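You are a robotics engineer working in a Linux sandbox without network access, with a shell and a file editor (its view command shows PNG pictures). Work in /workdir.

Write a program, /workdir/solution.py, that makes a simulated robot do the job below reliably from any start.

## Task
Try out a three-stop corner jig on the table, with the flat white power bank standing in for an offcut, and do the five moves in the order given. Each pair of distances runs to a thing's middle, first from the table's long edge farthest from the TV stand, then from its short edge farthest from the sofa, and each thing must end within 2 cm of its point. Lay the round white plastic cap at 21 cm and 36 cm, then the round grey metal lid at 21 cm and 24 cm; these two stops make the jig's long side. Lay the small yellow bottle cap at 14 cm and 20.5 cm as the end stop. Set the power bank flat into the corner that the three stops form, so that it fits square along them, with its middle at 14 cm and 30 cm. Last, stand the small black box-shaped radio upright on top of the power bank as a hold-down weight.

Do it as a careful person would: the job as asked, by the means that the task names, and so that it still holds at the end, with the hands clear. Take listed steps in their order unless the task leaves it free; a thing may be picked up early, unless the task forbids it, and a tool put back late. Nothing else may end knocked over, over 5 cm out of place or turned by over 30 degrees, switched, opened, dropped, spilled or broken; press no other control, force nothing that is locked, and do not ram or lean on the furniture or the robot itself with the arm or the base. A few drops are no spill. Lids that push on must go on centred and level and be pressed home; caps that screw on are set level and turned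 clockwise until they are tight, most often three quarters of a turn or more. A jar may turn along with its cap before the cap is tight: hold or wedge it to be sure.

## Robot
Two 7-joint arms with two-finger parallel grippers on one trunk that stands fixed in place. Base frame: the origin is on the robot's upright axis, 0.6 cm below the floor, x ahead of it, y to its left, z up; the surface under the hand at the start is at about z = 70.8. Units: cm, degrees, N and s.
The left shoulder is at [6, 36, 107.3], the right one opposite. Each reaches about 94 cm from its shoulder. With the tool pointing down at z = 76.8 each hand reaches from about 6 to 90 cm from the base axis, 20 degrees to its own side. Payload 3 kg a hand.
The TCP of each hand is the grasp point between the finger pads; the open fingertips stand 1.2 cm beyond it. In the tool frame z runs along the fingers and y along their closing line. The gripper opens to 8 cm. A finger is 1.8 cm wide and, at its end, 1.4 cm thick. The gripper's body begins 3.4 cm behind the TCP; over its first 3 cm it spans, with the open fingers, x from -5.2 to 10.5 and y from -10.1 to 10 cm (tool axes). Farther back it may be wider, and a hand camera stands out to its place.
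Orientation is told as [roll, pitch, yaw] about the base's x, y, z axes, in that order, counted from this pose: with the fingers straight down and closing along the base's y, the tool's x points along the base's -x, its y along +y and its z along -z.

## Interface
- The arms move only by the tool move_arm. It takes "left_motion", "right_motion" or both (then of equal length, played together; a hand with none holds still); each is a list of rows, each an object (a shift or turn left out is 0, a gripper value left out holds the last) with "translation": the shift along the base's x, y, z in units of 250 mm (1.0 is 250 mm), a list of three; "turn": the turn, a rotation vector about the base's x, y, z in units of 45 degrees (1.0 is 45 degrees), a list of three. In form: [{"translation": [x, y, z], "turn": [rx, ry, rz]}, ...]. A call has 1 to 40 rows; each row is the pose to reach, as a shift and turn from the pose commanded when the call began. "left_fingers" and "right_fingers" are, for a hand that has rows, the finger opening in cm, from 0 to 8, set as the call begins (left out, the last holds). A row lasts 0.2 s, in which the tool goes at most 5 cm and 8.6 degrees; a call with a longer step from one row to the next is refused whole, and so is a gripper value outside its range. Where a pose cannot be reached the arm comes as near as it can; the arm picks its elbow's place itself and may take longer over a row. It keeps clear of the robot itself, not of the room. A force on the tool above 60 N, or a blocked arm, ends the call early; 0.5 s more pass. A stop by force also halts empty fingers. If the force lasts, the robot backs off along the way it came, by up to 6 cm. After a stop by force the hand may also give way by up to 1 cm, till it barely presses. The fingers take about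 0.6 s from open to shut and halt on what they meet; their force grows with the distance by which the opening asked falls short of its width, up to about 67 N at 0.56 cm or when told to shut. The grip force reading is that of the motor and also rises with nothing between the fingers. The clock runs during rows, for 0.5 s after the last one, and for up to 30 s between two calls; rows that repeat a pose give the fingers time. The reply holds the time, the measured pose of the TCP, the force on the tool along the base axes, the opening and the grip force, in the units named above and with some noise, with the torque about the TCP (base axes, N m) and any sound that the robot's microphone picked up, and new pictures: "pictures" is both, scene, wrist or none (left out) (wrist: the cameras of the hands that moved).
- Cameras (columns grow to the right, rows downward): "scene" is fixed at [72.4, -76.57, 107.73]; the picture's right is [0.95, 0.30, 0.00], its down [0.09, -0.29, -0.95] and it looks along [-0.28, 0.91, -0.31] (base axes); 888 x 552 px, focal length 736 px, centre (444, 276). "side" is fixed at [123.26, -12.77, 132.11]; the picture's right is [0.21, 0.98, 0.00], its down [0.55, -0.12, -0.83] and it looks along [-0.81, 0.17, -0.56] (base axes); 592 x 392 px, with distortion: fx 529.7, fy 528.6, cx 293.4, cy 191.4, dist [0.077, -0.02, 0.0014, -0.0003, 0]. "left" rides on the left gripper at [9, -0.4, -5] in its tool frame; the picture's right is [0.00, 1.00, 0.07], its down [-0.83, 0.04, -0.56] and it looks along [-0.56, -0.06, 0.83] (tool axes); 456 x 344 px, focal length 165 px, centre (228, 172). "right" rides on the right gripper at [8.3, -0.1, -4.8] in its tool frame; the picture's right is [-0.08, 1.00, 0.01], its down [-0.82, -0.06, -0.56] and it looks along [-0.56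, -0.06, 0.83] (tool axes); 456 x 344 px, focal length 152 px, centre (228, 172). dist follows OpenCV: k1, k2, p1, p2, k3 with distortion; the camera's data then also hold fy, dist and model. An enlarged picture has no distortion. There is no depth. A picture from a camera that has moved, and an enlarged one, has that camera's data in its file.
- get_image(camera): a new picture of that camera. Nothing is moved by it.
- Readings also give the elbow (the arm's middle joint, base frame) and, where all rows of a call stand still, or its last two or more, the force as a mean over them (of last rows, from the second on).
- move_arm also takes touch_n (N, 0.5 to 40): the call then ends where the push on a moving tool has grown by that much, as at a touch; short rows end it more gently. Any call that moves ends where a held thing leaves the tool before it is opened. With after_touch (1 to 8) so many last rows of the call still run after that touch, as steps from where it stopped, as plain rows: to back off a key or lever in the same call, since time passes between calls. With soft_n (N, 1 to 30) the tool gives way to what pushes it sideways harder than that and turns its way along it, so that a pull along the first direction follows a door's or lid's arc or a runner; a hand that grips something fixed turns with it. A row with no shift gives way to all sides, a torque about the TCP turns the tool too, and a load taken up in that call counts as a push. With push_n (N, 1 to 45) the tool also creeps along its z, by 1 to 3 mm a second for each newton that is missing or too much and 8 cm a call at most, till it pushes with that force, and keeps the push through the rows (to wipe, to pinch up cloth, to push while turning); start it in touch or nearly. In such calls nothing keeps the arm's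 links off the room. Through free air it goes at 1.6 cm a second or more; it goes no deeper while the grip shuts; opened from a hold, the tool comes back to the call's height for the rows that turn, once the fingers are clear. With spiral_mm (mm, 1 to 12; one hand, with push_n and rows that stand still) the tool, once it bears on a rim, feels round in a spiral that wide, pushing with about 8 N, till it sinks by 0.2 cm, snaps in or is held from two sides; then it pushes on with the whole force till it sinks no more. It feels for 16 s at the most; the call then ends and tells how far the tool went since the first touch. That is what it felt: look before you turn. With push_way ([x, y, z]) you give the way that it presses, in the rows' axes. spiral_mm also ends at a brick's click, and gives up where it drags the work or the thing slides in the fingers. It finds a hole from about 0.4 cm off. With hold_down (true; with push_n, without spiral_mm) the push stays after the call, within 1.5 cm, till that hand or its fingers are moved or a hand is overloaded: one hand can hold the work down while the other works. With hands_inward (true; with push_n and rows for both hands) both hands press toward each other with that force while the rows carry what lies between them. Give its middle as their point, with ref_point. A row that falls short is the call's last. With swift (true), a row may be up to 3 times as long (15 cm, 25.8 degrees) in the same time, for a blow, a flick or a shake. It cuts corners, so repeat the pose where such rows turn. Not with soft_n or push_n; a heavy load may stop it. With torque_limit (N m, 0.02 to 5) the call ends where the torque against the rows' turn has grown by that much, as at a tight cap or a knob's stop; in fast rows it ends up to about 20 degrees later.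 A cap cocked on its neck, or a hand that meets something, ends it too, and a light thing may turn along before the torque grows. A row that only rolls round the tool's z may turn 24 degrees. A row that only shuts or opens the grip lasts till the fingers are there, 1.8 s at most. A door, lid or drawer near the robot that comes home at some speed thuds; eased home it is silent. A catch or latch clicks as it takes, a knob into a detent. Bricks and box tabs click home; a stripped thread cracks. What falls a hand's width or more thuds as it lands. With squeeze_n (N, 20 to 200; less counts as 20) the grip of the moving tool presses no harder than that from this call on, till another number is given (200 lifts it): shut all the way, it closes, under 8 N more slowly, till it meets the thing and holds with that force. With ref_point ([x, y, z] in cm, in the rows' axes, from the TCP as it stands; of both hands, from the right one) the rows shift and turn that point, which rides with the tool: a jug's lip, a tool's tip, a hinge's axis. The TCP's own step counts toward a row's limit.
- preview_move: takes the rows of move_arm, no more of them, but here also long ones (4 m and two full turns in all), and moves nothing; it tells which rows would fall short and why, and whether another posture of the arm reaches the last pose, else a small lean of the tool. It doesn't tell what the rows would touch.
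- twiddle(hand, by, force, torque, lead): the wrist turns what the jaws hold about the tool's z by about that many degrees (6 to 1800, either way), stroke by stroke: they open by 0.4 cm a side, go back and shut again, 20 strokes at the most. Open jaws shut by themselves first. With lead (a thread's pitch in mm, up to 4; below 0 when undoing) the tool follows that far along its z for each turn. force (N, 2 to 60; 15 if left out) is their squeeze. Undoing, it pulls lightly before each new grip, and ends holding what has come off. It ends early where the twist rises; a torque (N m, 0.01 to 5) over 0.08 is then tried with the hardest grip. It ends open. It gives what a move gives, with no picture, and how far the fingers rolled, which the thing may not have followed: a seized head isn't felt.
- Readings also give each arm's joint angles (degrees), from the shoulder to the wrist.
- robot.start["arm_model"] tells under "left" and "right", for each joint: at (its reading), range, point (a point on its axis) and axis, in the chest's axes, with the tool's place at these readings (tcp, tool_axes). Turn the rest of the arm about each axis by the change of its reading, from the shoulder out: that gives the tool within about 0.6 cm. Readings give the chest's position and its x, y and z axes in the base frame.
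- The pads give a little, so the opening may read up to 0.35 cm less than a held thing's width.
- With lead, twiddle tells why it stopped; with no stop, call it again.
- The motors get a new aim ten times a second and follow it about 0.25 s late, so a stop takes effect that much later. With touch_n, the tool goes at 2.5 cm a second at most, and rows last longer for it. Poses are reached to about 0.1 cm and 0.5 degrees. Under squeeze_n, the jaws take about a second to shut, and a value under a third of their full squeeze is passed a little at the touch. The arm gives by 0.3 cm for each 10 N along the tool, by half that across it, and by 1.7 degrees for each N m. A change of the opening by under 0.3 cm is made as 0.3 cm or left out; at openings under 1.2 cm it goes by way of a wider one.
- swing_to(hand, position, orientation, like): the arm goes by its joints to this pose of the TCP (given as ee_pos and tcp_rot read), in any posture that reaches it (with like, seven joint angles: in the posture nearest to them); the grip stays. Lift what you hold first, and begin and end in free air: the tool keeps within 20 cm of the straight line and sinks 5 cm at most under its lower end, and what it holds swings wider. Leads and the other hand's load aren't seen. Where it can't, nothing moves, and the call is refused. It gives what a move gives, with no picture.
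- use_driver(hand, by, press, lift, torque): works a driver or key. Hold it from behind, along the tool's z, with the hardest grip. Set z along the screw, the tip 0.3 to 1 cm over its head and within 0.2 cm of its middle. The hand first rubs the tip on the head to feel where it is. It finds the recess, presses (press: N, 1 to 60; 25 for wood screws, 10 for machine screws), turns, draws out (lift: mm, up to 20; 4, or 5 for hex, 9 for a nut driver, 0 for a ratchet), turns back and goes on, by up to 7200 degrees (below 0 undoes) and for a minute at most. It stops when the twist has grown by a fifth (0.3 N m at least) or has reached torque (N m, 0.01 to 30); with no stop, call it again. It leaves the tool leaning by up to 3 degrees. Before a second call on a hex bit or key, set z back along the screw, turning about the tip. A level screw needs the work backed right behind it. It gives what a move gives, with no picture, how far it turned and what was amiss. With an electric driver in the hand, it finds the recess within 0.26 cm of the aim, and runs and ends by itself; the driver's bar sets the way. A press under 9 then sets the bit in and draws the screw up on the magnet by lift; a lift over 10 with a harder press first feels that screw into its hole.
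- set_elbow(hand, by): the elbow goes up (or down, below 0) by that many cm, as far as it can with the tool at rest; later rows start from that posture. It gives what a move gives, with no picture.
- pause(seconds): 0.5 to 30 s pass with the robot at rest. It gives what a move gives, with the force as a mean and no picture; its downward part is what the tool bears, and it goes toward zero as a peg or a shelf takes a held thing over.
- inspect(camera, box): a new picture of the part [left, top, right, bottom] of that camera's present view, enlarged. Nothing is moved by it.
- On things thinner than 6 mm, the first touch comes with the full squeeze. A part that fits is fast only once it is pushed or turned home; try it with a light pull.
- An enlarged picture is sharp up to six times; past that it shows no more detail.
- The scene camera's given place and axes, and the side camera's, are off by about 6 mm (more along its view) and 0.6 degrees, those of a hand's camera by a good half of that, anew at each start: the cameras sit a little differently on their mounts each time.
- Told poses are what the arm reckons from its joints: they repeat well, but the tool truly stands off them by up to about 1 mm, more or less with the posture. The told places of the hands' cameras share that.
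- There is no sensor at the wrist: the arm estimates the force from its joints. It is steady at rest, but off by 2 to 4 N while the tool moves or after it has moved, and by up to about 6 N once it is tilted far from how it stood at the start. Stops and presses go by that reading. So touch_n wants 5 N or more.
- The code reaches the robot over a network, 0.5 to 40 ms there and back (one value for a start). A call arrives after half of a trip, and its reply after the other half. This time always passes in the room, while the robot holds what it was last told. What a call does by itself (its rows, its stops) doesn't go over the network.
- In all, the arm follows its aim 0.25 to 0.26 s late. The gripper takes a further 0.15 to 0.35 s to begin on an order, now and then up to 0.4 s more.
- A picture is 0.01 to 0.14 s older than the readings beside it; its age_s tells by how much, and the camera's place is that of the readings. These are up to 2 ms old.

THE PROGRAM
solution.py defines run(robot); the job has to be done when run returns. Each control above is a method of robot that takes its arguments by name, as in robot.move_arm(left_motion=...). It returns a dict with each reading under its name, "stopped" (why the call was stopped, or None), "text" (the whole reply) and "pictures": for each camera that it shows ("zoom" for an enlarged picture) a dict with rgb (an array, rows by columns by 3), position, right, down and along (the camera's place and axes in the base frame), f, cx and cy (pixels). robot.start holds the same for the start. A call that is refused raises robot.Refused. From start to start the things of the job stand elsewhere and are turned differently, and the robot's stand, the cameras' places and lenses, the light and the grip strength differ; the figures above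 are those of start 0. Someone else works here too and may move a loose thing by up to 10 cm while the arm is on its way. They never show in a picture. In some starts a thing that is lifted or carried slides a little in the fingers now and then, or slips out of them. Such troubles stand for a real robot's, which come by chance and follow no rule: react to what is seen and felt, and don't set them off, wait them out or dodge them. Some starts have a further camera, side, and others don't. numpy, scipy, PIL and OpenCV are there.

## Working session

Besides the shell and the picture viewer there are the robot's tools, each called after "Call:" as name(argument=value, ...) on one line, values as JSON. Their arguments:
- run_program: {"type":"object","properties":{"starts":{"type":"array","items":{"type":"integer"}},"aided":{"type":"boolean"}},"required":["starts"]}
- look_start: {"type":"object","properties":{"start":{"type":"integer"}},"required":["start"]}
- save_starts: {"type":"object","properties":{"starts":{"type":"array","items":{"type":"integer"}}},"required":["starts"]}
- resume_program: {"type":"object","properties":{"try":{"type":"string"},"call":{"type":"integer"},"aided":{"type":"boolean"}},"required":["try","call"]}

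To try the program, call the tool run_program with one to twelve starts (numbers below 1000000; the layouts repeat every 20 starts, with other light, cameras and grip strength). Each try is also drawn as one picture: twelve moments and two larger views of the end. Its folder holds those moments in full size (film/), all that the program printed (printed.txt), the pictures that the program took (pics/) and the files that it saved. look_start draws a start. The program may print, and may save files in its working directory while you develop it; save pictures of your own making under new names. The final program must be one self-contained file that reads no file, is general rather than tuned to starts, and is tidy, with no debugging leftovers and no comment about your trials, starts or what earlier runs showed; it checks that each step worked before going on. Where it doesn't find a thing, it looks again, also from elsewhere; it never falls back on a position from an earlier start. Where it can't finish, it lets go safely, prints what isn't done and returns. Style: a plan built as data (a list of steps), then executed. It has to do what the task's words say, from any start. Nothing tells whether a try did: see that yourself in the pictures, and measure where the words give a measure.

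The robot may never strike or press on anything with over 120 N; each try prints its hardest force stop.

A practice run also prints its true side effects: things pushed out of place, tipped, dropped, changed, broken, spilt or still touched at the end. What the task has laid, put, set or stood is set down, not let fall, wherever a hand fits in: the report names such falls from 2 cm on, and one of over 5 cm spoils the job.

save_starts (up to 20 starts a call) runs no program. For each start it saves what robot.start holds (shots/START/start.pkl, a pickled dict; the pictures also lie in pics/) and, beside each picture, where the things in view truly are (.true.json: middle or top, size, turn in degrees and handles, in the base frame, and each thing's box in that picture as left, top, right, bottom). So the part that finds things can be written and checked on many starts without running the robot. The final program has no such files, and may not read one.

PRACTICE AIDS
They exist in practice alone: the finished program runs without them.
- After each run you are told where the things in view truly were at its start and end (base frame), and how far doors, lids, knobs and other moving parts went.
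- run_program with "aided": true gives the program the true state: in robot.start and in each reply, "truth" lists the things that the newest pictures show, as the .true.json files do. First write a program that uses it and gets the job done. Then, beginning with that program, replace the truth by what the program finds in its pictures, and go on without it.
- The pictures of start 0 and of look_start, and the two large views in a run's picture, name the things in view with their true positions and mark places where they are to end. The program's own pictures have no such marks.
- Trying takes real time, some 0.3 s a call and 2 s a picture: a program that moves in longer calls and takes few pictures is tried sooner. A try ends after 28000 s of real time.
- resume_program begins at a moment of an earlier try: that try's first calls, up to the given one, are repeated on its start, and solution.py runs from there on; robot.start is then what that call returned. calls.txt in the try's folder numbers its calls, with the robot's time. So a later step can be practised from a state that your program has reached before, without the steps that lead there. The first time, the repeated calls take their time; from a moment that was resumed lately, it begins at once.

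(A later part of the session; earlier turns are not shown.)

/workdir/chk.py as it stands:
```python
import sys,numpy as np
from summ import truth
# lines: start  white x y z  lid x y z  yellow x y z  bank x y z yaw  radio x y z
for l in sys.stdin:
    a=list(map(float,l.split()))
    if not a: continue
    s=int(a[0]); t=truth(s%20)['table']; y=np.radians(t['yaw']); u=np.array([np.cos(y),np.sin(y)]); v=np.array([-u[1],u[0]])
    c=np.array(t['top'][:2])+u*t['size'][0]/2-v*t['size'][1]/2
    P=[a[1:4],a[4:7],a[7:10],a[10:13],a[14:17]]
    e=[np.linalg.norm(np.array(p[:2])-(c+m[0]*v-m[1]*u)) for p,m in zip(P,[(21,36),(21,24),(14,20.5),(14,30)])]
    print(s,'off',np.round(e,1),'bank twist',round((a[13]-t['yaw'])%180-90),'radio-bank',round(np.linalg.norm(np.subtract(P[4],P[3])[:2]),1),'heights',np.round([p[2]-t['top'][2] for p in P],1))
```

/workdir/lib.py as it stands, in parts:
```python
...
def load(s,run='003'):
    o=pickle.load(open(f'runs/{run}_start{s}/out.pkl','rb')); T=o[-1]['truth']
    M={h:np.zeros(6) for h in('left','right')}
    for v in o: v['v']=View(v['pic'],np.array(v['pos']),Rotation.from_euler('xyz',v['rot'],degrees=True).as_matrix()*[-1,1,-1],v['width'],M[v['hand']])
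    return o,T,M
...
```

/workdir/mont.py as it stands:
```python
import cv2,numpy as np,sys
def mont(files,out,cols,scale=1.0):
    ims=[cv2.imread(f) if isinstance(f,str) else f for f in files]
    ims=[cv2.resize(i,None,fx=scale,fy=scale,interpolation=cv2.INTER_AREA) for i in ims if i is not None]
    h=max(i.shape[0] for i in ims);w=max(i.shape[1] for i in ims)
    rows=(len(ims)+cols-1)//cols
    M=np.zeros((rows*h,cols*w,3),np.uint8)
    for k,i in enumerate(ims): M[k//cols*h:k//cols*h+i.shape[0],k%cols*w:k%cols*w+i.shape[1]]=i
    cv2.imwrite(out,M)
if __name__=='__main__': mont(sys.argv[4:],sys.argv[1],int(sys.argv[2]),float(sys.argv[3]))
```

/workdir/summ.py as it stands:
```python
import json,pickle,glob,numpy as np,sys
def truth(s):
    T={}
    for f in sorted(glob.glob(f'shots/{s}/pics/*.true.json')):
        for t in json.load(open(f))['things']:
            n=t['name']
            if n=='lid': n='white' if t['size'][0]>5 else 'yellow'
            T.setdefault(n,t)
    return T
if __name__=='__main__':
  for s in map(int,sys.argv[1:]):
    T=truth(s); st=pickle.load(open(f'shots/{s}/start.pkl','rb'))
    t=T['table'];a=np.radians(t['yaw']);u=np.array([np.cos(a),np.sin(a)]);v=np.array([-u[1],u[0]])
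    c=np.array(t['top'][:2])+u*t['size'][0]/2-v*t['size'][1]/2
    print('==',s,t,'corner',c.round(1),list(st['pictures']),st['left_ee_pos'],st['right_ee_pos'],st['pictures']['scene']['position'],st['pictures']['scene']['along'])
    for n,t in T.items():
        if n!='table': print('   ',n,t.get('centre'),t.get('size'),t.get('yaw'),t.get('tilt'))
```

Call:
run_program(starts=[130010,141031,152052,163073,174094,185115,196136,207157,218178,229199])

```text
start 130010: the program ran to its end; ended at 372 s after 199 calls; force stops 0; side effects: none; picture: runs/032_start130010/film.png
truly, at the start (base frame, cm): lid middle [60.3, 4.0, 70.8], turned -139.0 degrees; table top [79.5, 18.9, 69.3], turned -83.0 degrees; small tin lid middle [45.0, 5.5, 70.0], turned -56.0 degrees; lid middle [50.0, -4.8, 70.1], turned -40.0 degrees; power bank middle [52.1, 27.5, 70.1], turned -12.0 degrees; small radio middle [35.6, 41.6, 74.8], turned -31.0 degrees; dimpled glass middle [72.8, 14.2, 73.6], turned -73.0 degrees; sponge middle [71.7, -6.7, 70.9]; tray middle [79.8, 34.9, 70.4], turned -84.0 degrees; dimpled glass middle [76.4, 3.4, 73.6], turned -63.0 degrees; dimpled glass middle [86.0, 15.1, 73.6], turned -143.0 degrees; dish cloth middle [83.9, -25.9, 69.4], its own corners [[69.9, -43.1, 69.4], [100.0, -39.8, 69.4], [97.3, -9.6, 69.4], [67.2, -12.9, 69.4]], 100% lying open
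truly, at the end (base frame, cm): lid middle [58.1, -9.9, 70.8], turned -153.0 degrees; table top [79.5, 18.9, 69.3], turned -83.0 degrees; small tin lid middle [59.5, -21.8, 70.0], turned -56.0 degrees; lid middle [53.2, -26.0, 70.1], turned -40.0 degrees; power bank middle [52.0, -16.7, 70.1], turned 6.0 degrees; small radio middle [52.0, -16.5, 76.4], turned -84.0 degrees

start 141031: the program ran to its end; ended at 346 s after 180 calls; force stops 0; side effects: none; picture: runs/032_start141031/film.png
truly, at the start (base frame, cm): lid middle [62.9, 3.1, 71.4], turned -138.0 degrees; table top [84.7, 16.8, 69.9], turned -86.0 degrees; small tin lid middle [51.5, 3.0, 70.6], turned -70.0 degrees; lid middle [56.2, -5.4, 70.7], turned -136.0 degrees; power bank middle [58.8, 24.7, 70.7], turned 12.0 degrees; small radio middle [45.5, 43.7, 75.4], turned 99.0 degrees; dimpled glass middle [76.0, 10.8, 74.2], turned -114.0 degrees; tray middle [85.8, 32.8, 71.0], turned -87.0 degrees; sponge middle [75.6, -8.4, 71.6]; dimpled glass middle [79.8, 0.8, 74.2], turned -83.0 degrees; dimpled glass middle [91.0, 12.7, 74.2], turned -146.0 degrees
truly, at the end (base frame, cm): lid middle [61.9, -10.6, 71.4], turned 170.0 degrees; table top [84.7, 16.8, 69.9], turned -86.0 degrees; small tin lid middle [62.6, -22.9, 70.6], turned -70.0 degrees; lid middle [56.1, -26.6, 70.7], turned -121.0 degrees; power bank middle [55.5, -17.3, 70.7], turned 4.0 degrees; small radio middle [55.6, -17.2, 77.0], turned 94.0 degrees

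start 152052: the program ran to its end; ended at 339 s after 181 calls; force stops 0; side effects: none; picture: runs/032_start152052/film.png
truly, at the start (base frame, cm): lid middle [58.9, -3.2, 72.3], turned -130.0 degrees; table top [81.3, 11.4, 70.8], turned -87.0 degrees; small tin lid middle [47.8, -1.8, 71.5], turned -92.0 degrees; lid middle [50.3, -10.6, 71.5], turned -105.0 degrees; power bank middle [45.0, 11.0, 71.6], turned 19.0 degrees; small radio middle [55.3, 33.4, 76.3], turned -107.0 degrees; dimpled glass middle [77.0, 7.0, 75.0], turned -97.0 degrees; tray middle [82.6, 27.4, 71.8], turned -88.0 degrees; sponge middle [71.6, -13.6, 72.4]; dish cloth middle [82.5, -33.5, 70.8], its own corners [[67.4, -49.8, 70.9], [97.7, -48.6, 70.9], [97.0, -18.2, 70.9], [66.8, -19.4, 70.9]], 100% lying open; dimpled glass middle [75.8, -3.4, 75.0], turned -55.0 degrees; dimpled glass middle [87.5, 7.2, 75.0], turned -147.0 degrees
truly, at the end (base frame, cm): lid middle [58.1, -15.8, 72.3], turned -145.0 degrees; table top [81.3, 11.4, 70.8], turned -87.0 degrees; small tin lid middle [58.6, -28.0, 71.5], turned -92.0 degrees; lid middle [51.9, -31.5, 71.5], turned -103.0 degrees; power bank middle [51.4, -22.1, 71.6], turned 3.0 degrees; small radio middle [51.4, -22.0, 77.9], turned -86.0 degrees

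start 163073: the program ran to its end; ended at 578 s after 312 calls; force stops 0; side effects: none; picture: runs/032_start163073/film.png
truly, at the start (base frame, cm): lid middle [64.0, -0.5, 72.3], turned -108.0 degrees; table top [86.4, 13.4, 70.8], turned -86.0 degrees; small tin lid middle [51.0, -0.3, 71.5], turned -67.0 degrees; lid middle [55.7, -8.3, 71.5], turned -41.0 degrees; power bank middle [45.9, 29.6, 71.6], turned 6.0 degrees; small radio middle [62.8, 34.1, 76.3], turned -97.0 degrees; dimpled glass middle [80.5, 8.2, 75.0], turned -95.0 degrees; tray middle [87.4, 29.4, 71.8], turned -87.0 degrees; sponge middle [75.3, -7.7, 72.4]; dish cloth middle [88.3, -31.5, 70.8], its own corners [[73.5, -48.0, 70.8], [103.7, -46.3, 70.9], [102.6, -15.9, 70.8], [72.4, -17.6, 70.8]], 100% lying open; dimpled glass middle [92.6, 9.3, 75.0], turned -146.0 degrees; dimpled glass middle [83.3, -1.8, 75.0], turned -71.0 degrees; tray middle [85.6, 56.1, 71.8], turned -87.0 degrees; teaspoon middle [91.7, -14.6, 71.5], turned 3.0 degrees
truly, at the end (base frame, cm): lid middle [63.6, -14.1, 72.3], turned -110.0 degrees; table top [86.4, 13.4, 70.8], turned -86.0 degrees; small tin lid middle [64.4, -26.4, 71.5], turned -67.0 degrees; lid middle [57.8, -30.0, 71.5], turned -41.0 degrees; power bank middle [57.1, -20.6, 71.6], turned 4.0 degrees; small radio middle [57.1, -20.6, 77.9], turned -85.0 degrees
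Placing the white cap: the load doesn't come to rest at the height it should
Placing the power bank: the power bank isn't where it was thought to be
Placing the radio: the load doesn't come to rest at the height it should
Placing the radio: the load doesn't come to rest at the height it should

start 174094: the program ran to its end; ended at 345 s after 182 calls; force stops 0; side effects: none; picture: runs/032_start174094/film.png
truly, at the start (base frame, cm): lid middle [61.6, -0.5, 70.9], turned -42.0 degrees; table top [85.5, 11.1, 69.4], turned -92.0 degrees; small tin lid middle [49.9, 3.0, 70.1], turned -104.0 degrees; lid middle [54.6, -6.2, 70.1], turned -92.0 degrees; power bank middle [63.7, 39.0, 70.2], turned -4.0 degrees; small radio middle [48.1, 16.7, 74.9], turned 8.0 degrees; sponge middle [72.6, -11.5, 71.0]; dimpled glass middle [80.2, 7.7, 73.7], turned -97.0 degrees; tray middle [88.2, 26.9, 70.4], turned -93.0 degrees; dimpled glass middle [78.3, -3.4, 73.7], turned -83.0 degrees; dish cloth middle [82.9, -33.8, 69.5], its own corners [[66.5, -48.7, 69.5], [96.7, -50.1, 69.5], [98.7, -19.7, 69.5], [68.5, -18.3, 69.5]], 100% lying open
truly, at the end (base frame, cm): lid middle [60.0, -14.0, 70.9], turned -20.0 degrees; table top [85.5, 11.1, 69.4], turned -92.0 degrees; small tin lid middle [59.5, -26.0, 70.1], turned -103.0 degrees; lid middle [52.6, -28.9, 70.1], turned -108.0 degrees; power bank middle [52.8, -19.6, 70.2], turned -2.0 degrees; small radio middle [52.9, -19.6, 76.5], turned 87.0 degrees

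start 185115: the program ran to its end; ended at 376 s after 194 calls; force stops 0; side effects: none; picture: runs/032_start185115/film.png
truly, at the start (base frame, cm): lid middle [62.3, -9.9, 71.2], turned -90.0 degrees; table top [85.5, 0.1, 69.7], turned -95.0 degrees; small tin lid middle [48.9, -7.3, 70.4], turned -106.0 degrees; lid middle [51.5, -16.9, 70.5], turned -44.0 degrees; power bank middle [56.6, 9.8, 70.5], turned -9.0 degrees; small radio middle [48.0, 31.9, 75.2], turned 40.0 degrees; sponge middle [72.2, -21.6, 71.3]; dimpled glass middle [77.7, -3.8, 74.0], turned -113.0 degrees; dimpled glass middle [80.2, -14.5, 74.0], turned -80.0 degrees; tray middle [88.9, 15.7, 70.8], turned -95.0 degrees; dish cloth middle [80.7, -44.6, 69.8], its own corners [[63.6, -58.7, 69.8], [93.8, -61.5, 69.8], [97.2, -31.3, 69.8], [67.0, -28.5, 69.8]], 100% lying open; dimpled glass middle [88.1, -4.3, 74.0], turned -170.0 degrees
truly, at the end (base frame, cm): lid middle [58.7, -23.5, 71.2], turned -98.0 degrees; table top [85.5, 0.1, 69.7], turned -95.0 degrees; small tin lid middle [57.8, -35.3, 70.4], turned -109.0 degrees; lid middle [50.6, -38.3, 70.5], turned -44.0 degrees; power bank middle [51.3, -29.0, 70.5], turned -5.0 degrees; small radio middle [51.3, -29.0, 76.8], turned -95.0 degrees

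start 196136: the program ran to its end; ended at 386 s after 206 calls; force stops 0; side effects: none; picture: runs/032_start196136/film.png
truly, at the start (base frame, cm): lid middle [59.6, -9.1, 72.4], turned -149.0 degrees; table top [84.1, 0.4, 70.9], turned -97.0 degrees; small tin lid middle [48.5, -6.8, 71.6], turned -57.0 degrees; lid middle [51.7, -15.4, 71.7], turned -69.0 degrees; power bank middle [52.9, 21.3, 71.7], turned -10.0 degrees; small radio middle [45.2, 8.4, 76.4], turned -101.0 degrees; sponge middle [69.9, -22.5, 72.6]; dish cloth middle [78.0, -44.2, 71.0], its own corners [[60.5, -57.8, 71.0], [90.5, -61.5, 71.0], [94.8, -31.4, 71.0], [64.8, -27.7, 71.0]], 100% lying open; dimpled glass middle [77.7, -2.6, 75.2], turned -89.0 degrees; dimpled glass middle [76.2, -13.5, 75.2], turned -87.0 degrees; teaspoon middle [84.3, -28.2, 71.6], turned -8.0 degrees; tray middle [88.0, 15.9, 72.0], turned -97.0 degrees
truly, at the end (base frame, cm): lid middle [57.1, -22.7, 72.4], turned 166.0 degrees; table top [84.1, 0.4, 70.9], turned -97.0 degrees; small tin lid middle [55.6, -35.0, 71.6], turned -56.0 degrees; lid middle [48.5, -37.2, 71.7], turned -100.0 degrees; power bank middle [49.4, -27.9, 71.7], turned -7.0 degrees; small radio middle [49.5, -28.0, 78.0], turned -97.0 degrees
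Placing the power bank: the power bank isn't where it was thought to be

start 207157: the program ran to its end; ended at 341 s after 179 calls; force stops 0; side effects: none; picture: runs/032_start207157/film.png
truly, at the start (base frame, cm): lid middle [62.3, -7.0, 72.2], turned -98.0 degrees; table top [84.2, 5.1, 70.7], turned -92.0 degrees; small tin lid middle [48.9, -3.1, 71.4], turned -134.0 degrees; lid middle [51.8, -13.9, 71.5], turned -64.0 degrees; power bank middle [56.7, 13.7, 71.5], turned 5.0 degrees; small radio middle [45.3, 27.2, 76.2], turned 91.0 degrees; dimpled glass middle [79.5, 1.0, 75.0], turned -102.0 degrees; dimpled glass middle [76.2, -8.9, 75.0], turned -96.0 degrees; sponge middle [72.6, -19.1, 72.3]; tray middle [86.7, 20.9, 71.8], turned -92.0 degrees; dimpled glass middle [90.0, 0.4, 75.0], turned -152.0 degrees; dish cloth middle [82.0, -39.8, 70.8], its own corners [[65.6, -54.8, 70.8], [95.9, -56.0, 70.8], [97.6, -25.6, 70.8], [67.4, -24.5, 70.8]], 100% lying open; dimpled glass middle [90.2, -9.6, 75.0], turned -77.0 degrees; teaspoon middle [86.8, -23.3, 71.4], turned -3.0 degrees
truly, at the end (base frame, cm): lid middle [58.8, -19.9, 72.2], turned -112.0 degrees; table top [84.2, 5.1, 70.7], turned -92.0 degrees; small tin lid middle [58.4, -32.1, 71.4], turned -130.0 degrees; lid middle [51.8, -35.2, 71.5], turned -66.0 degrees; power bank middle [51.8, -25.7, 71.5], turned -1.0 degrees; small radio middle [51.9, -25.8, 77.8], turned 89.0 degrees

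start 218178: the program ran to its end; ended at 403 s after 214 calls; force stops 0; side effects: none; picture: runs/032_start218178/film.png
truly, at the start (base frame, cm): lid middle [55.3, 3.4, 71.2], turned -144.0 degrees; table top [77.1, 16.9, 69.7], turned -85.0 degrees; small tin lid middle [43.5, 2.1, 70.4], turned -29.0 degrees; lid middle [48.0, -6.2, 70.5], turned -122.0 degrees; power bank middle [48.5, 14.8, 70.5], turned 11.0 degrees; small radio middle [41.2, 51.3, 75.2], turned -121.0 degrees; sponge middle [68.5, -8.4, 71.3]; dimpled glass middle [71.8, 12.1, 74.0], turned -89.0 degrees; tray middle [77.9, 32.9, 70.8], turned -85.0 degrees; dish cloth middle [80.1, -27.9, 69.8], its own corners [[65.6, -44.8, 69.8], [95.8, -42.4, 69.8], [94.0, -12.1, 69.8], [63.8, -14.4, 69.8]], 100% lying open; dimpled glass middle [70.7, 1.6, 74.0], turned -79.0 degrees; dimpled glass middle [83.5, 12.9, 74.0], turned -145.0 degrees; teaspoon middle [83.0, -11.0, 70.4], turned 4.0 degrees; dimpled glass middle [83.2, 0.9, 74.0], turned -52.0 degrees
truly, at the end (base frame, cm): lid middle [55.0, -11.0, 71.2], turned -144.0 degrees; table top [77.1, 16.9, 69.7], turned -85.0 degrees; small tin lid middle [55.9, -23.2, 70.4], turned -29.0 degrees; lid middle [49.5, -27.0, 70.5], turned -122.0 degrees; power bank middle [48.5, -17.5, 70.5], turned 5.0 degrees; small radio middle [48.5, -17.6, 76.8], turned 95.0 degrees
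Placing the radio: the load doesn't come to rest at the height it should

start 229199: the program ran to its end; ended at 340 s after 179 calls; force stops 0; side effects: none; picture: runs/032_start229199/film.png
truly, at the start (base frame, cm): lid middle [56.0, -15.3, 72.3], turned -74.0 degrees; table top [79.5, -3.9, 70.8], turned -96.0 degrees; small tin lid middle [44.8, -10.4, 71.5], turned -47.0 degrees; lid middle [45.7, -19.2, 71.5], turned -41.0 degrees; power bank middle [52.4, 4.9, 71.6], turned -26.0 degrees; small radio middle [37.9, 0.7, 76.3], turned -141.0 degrees; dimpled glass middle [71.1, -6.6, 75.0], turned -109.0 degrees; sponge middle [66.0, -27.0, 72.4]; dimpled glass middle [72.2, -18.1, 75.0], turned -65.0 degrees; dish cloth middle [73.5, -48.5, 70.8], its own corners [[56.0, -62.1, 70.8], [86.0, -65.8, 70.9], [90.3, -35.6, 70.8], [60.2, -32.0, 70.8]], 100% lying open; dimpled glass middle [84.9, -9.1, 75.0], turned -156.0 degrees; tray middle [83.3, 11.6, 71.8], turned -97.0 degrees; dimpled glass middle [82.8, -20.7, 75.0], turned -88.0 degrees; teaspoon middle [79.7, -32.4, 71.5], turned -7.0 degrees
truly, at the end (base frame, cm): lid middle [52.1, -26.9, 72.3], turned -74.0 degrees; table top [79.5, -3.9, 70.8], turned -96.0 degrees; small tin lid middle [50.9, -39.0, 71.5], turned -47.0 degrees; lid middle [43.5, -41.3, 71.5], turned -41.0 degrees; power bank middle [44.6, -32.0, 71.6], turned -6.0 degrees; small radio middle [44.7, -31.9, 77.9], turned -97.0 degrees
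```

```bash
cd /workdir && md5sum solution.py runs/032_start130010/solution.py && python3 chk.py <<'E'
130010 58.1 -9.9 70.8 59.5 -21.8 70.0 53.2 -26.0 70.1 52.0 -16.7 70.1 6 52.0 -16.5 76.4
141031 61.9 -10.6 71.4 62.6 -22.9 70.6 56.1 -26.6 70.7 55.5 -17.3 70.7 4 55.6 -17.2 77.0
152052 58.1 -15.8 72.3 58.6 -28.0 71.5 51.9 -31.5 71.5 51.4 -22.1 71.6 3 51.4 -22.0 77.9
163073 63.6 -14.1 72.3 64.4 -26.4 71.5 57.8 -30.0 71.5 57.1 -20.6 71.6 4 57.1 -20.6 77.9
174094 60.0 -14.0 70.9 59.5 -26.0 70.1 52.6 -28.9 70.1 52.8 -19.6 70.2 -2 52.9 -19.6 76.5
185115 58.7 -23.5 71.2 57.8 -35.3 70.4 50.6 -38.3 70.5 51.3 -29.0 70.5 -5 51.3 -29.0 76.8
196136 57.1 -22.7 72.4 55.6 -35.0 71.6 48.5 -37.2 71.7 49.4 -27.9 71.7 -7 49.5 -28.0 78.0
207157 58.8 -19.9 72.2 58.4 -32.1 71.4 51.8 -35.2 71.5 51.8 -25.7 71.5 -1 51.9 -25.8 77.8
218178 55.0 -11.0 71.2 55.9 -23.2 70.4 49.5 -27.0 70.5 48.5 -17.5 70.5 5 48.5 -17.6 76.8
229199 52.1 -26.9 72.3 50.9 -39.0 71.5 43.5 -41.3 71.5 44.6 -32.0 71.6 -6 44.7 -31.9 77.9
E
ls runs/032_start163073/film; python3 - <<'E'
import glob
from mont import mont
fs=[]
for d in sorted(glob.glob('runs/032_*')):
    r=sorted(glob.glob(d+'/pics/*_right.png')); fs.append(r[-1])
mont(fs,'v/a.png',5,0.8)
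E
grep -n "open(\|pickle\|truth\|start [0-9]\|TODO\|debug" solution.py; awk 'length>100' solution.py; wc -l solution.py
```

```text
d0dd4d5e2c828990cd2d6c2365d7cfe9  solution.py
d0dd4d5e2c828990cd2d6c2365d7cfe9  runs/032_start130010/solution.py
130010 off [0.3 0.3 0.2 0.1] bank twist -1 radio-bank 0.2 heights [1.5 0.7 0.8 0.8 7.1]
141031 off [0.3 0.3 0.2 0. ] bank twist 0 radio-bank 0.1 heights [1.5 0.7 0.8 0.8 7.1]
152052 off [0.1 0.3 0.3 0.2] bank twist 0 radio-bank 0.1 heights [1.5 0.7 0.7 0.8 7.1]
163073 off [0.3 0.3 0.3 0.2] bank twist 0 radio-bank 0.0 heights [1.5 0.7 0.7 0.8 7.1]
174094 off [0.1 0.2 0.4 0.3] bank twist 0 radio-bank 0.1 heights [1.5 0.7 0.7 0.8 7.1]
185115 off [0.2 0.4 0.3 0.1] bank twist 0 radio-bank 0.0 heights [1.5 0.7 0.8 0.8 7.1]
196136 off [0.5 0.8 0.8 0.6] bank twist 0 radio-bank 0.1 heights [1.5 0.7 0.8 0.8 7.1]
207157 off [0.2 0.  0.5 0.2] bank twist 1 radio-bank 0.1 heights [1.5 0.7 0.8 0.8 7.1]
218178 off [0.2 0.1 0.3 0.3] bank twist 0 radio-bank 0.1 heights [1.5 0.7 0.8 0.8 7.1]
229199 off [0.5 0.3 0.7 0.5] bank twist 0 radio-bank 0.1 heights [1.5 0.7 0.7 0.8 7.1]
00_0s.png
01_30s.png
02_55s.png
03_78s.png
04_107s.png
05_143s.png
06_185s.png
07_238s.png
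08_300s.png
09_376s.png
10_468s.png
11_578s.png
1164 solution.py
```

View /workdir/v/a.png

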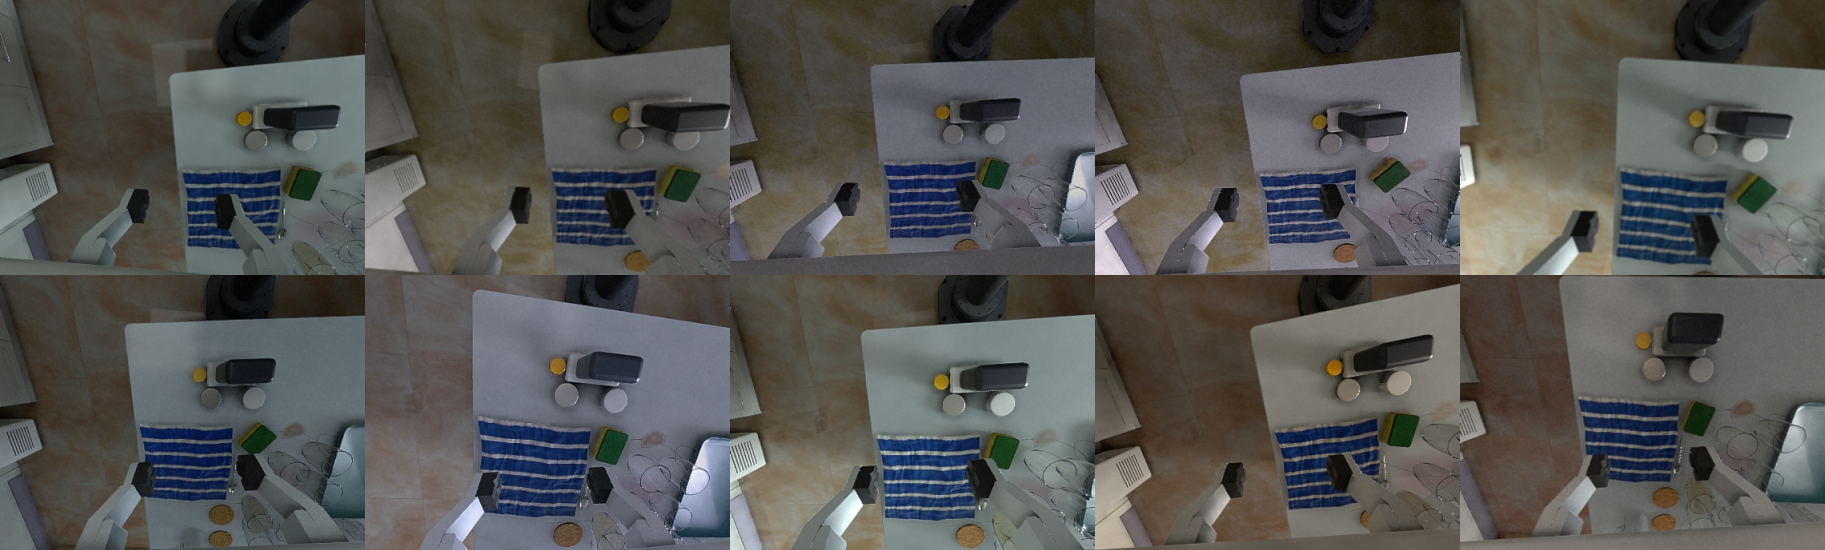

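View /workdir/runs/032_start163073/film.png

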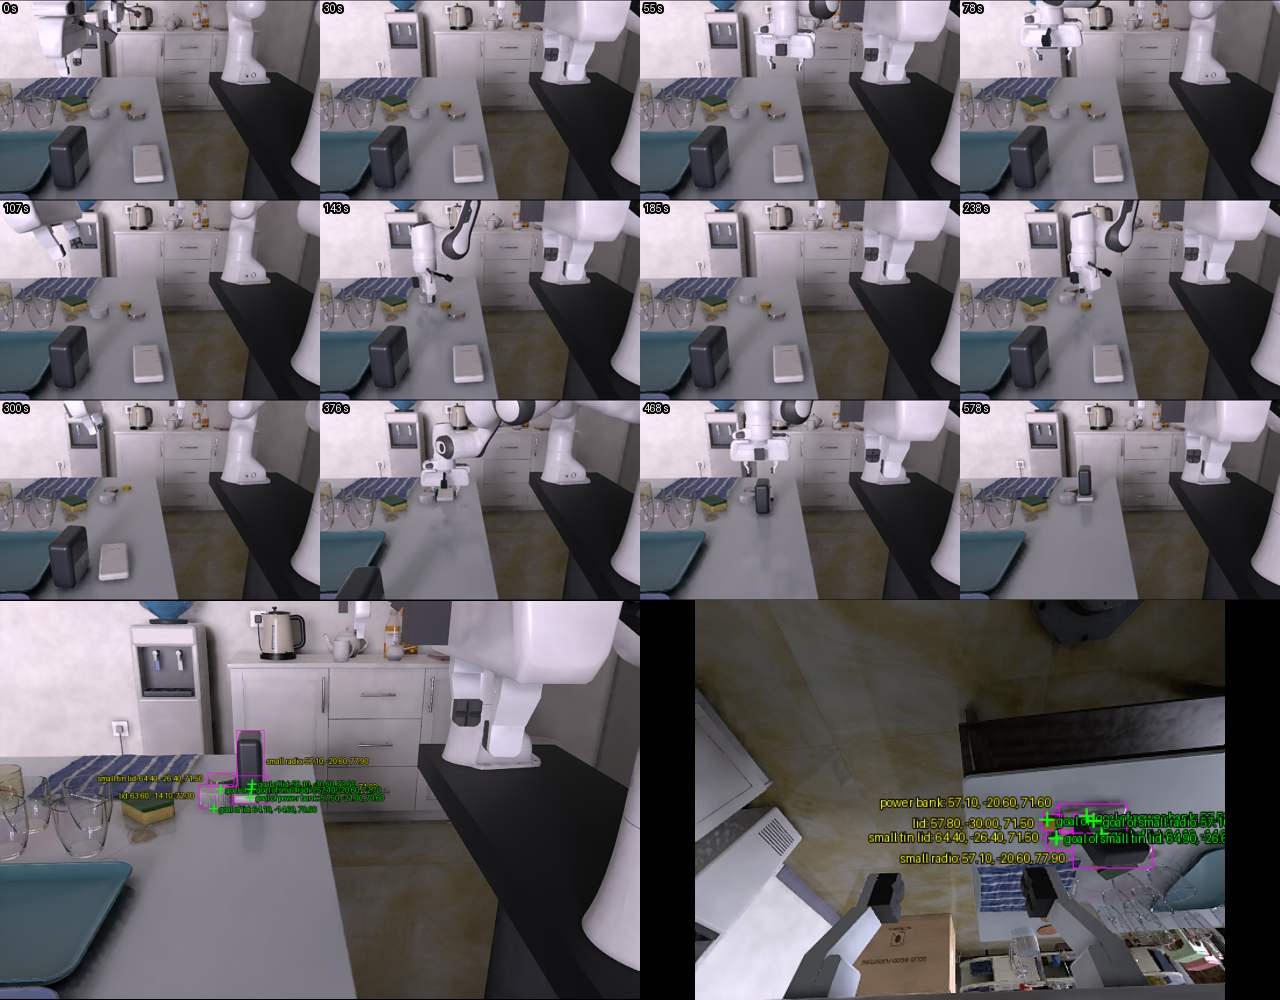

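```bash
cd /workdir && python3 - <<'E'
import glob,json,cv2,numpy as np
from mont import mont
def seq(s):
    fs=[f for f in sorted(glob.glob(f'runs/032_start{s}/pics/*.png')) if '/000_' not in f]
    P=[np.array(json.load(open(f[:-3]+'json'))['position']) for f in fs]
    out=[]
    for f,p in list(zip(fs,P))[30:]:
        k=[i for i in range(8) if np.linalg.norm(p-P[22+i])<1]
        if k and k[0]!=0: continue
        im=cv2.resize(cv2.imread(f)[:290],None,fx=.36,fy=.36,interpolation=cv2.INTER_AREA)
        cv2.putText(im,f"{s} {f.split('/')[-1][:5]}"+(' SURVEY' if k else ''),(1,100),0,.36,(0,255,255),1); out.append(im)
    while len(out)%12: out.append(np.zeros_like(out[0]))
    return out
mont(sum((seq(s) for s in (130010,185115,196136,218178,163073)),[]),'v/a.png',12)
E
md5sum solution.py
```

```text
d0dd4d5e2c828990cd2d6c2365d7cfe9  solution.py
```

View /workdir/v/a.png

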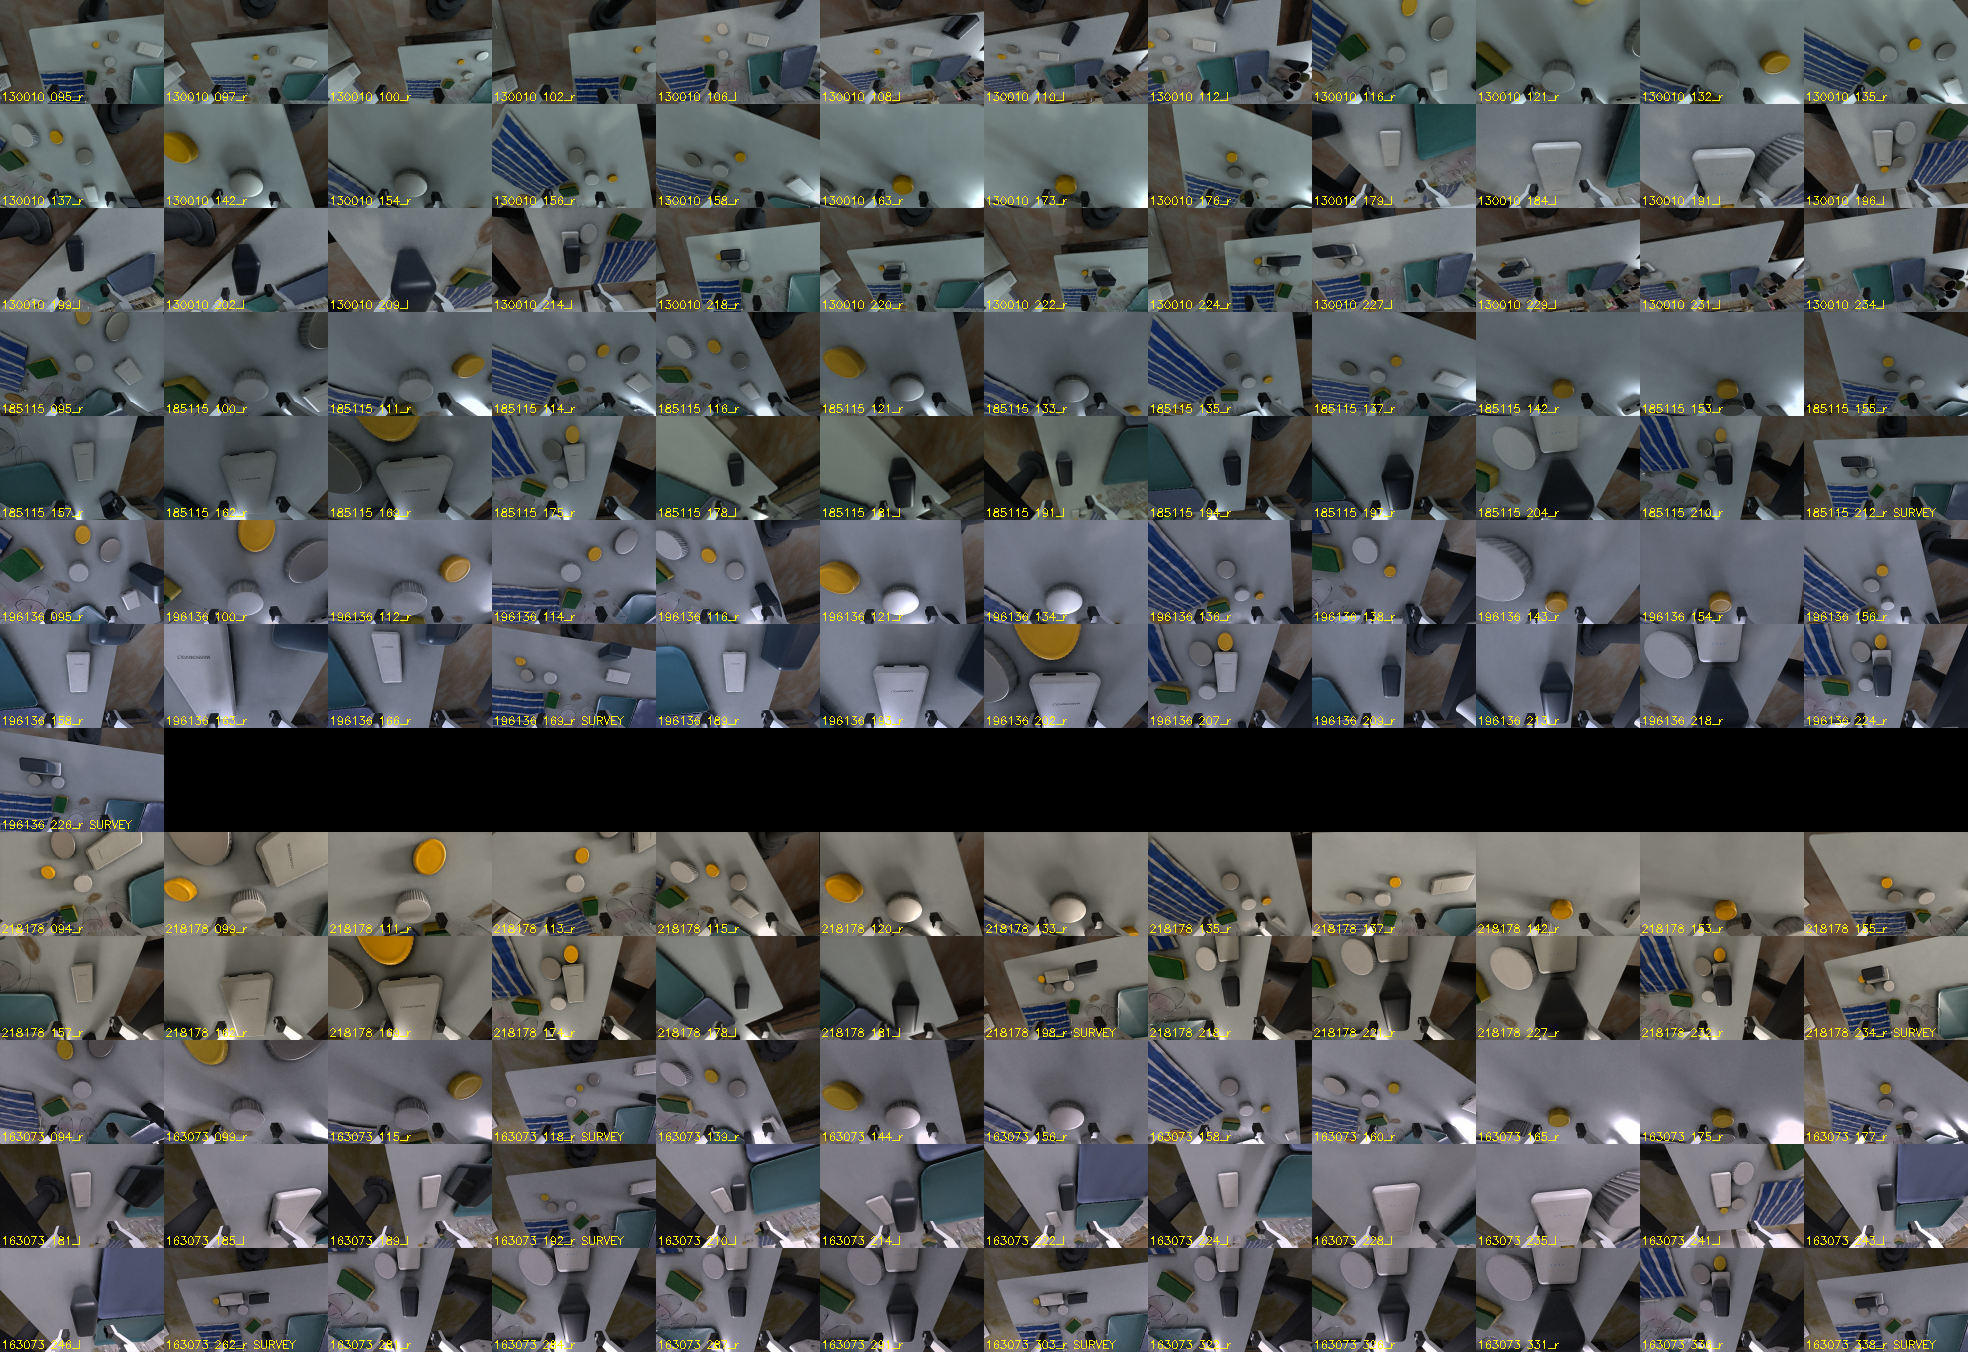

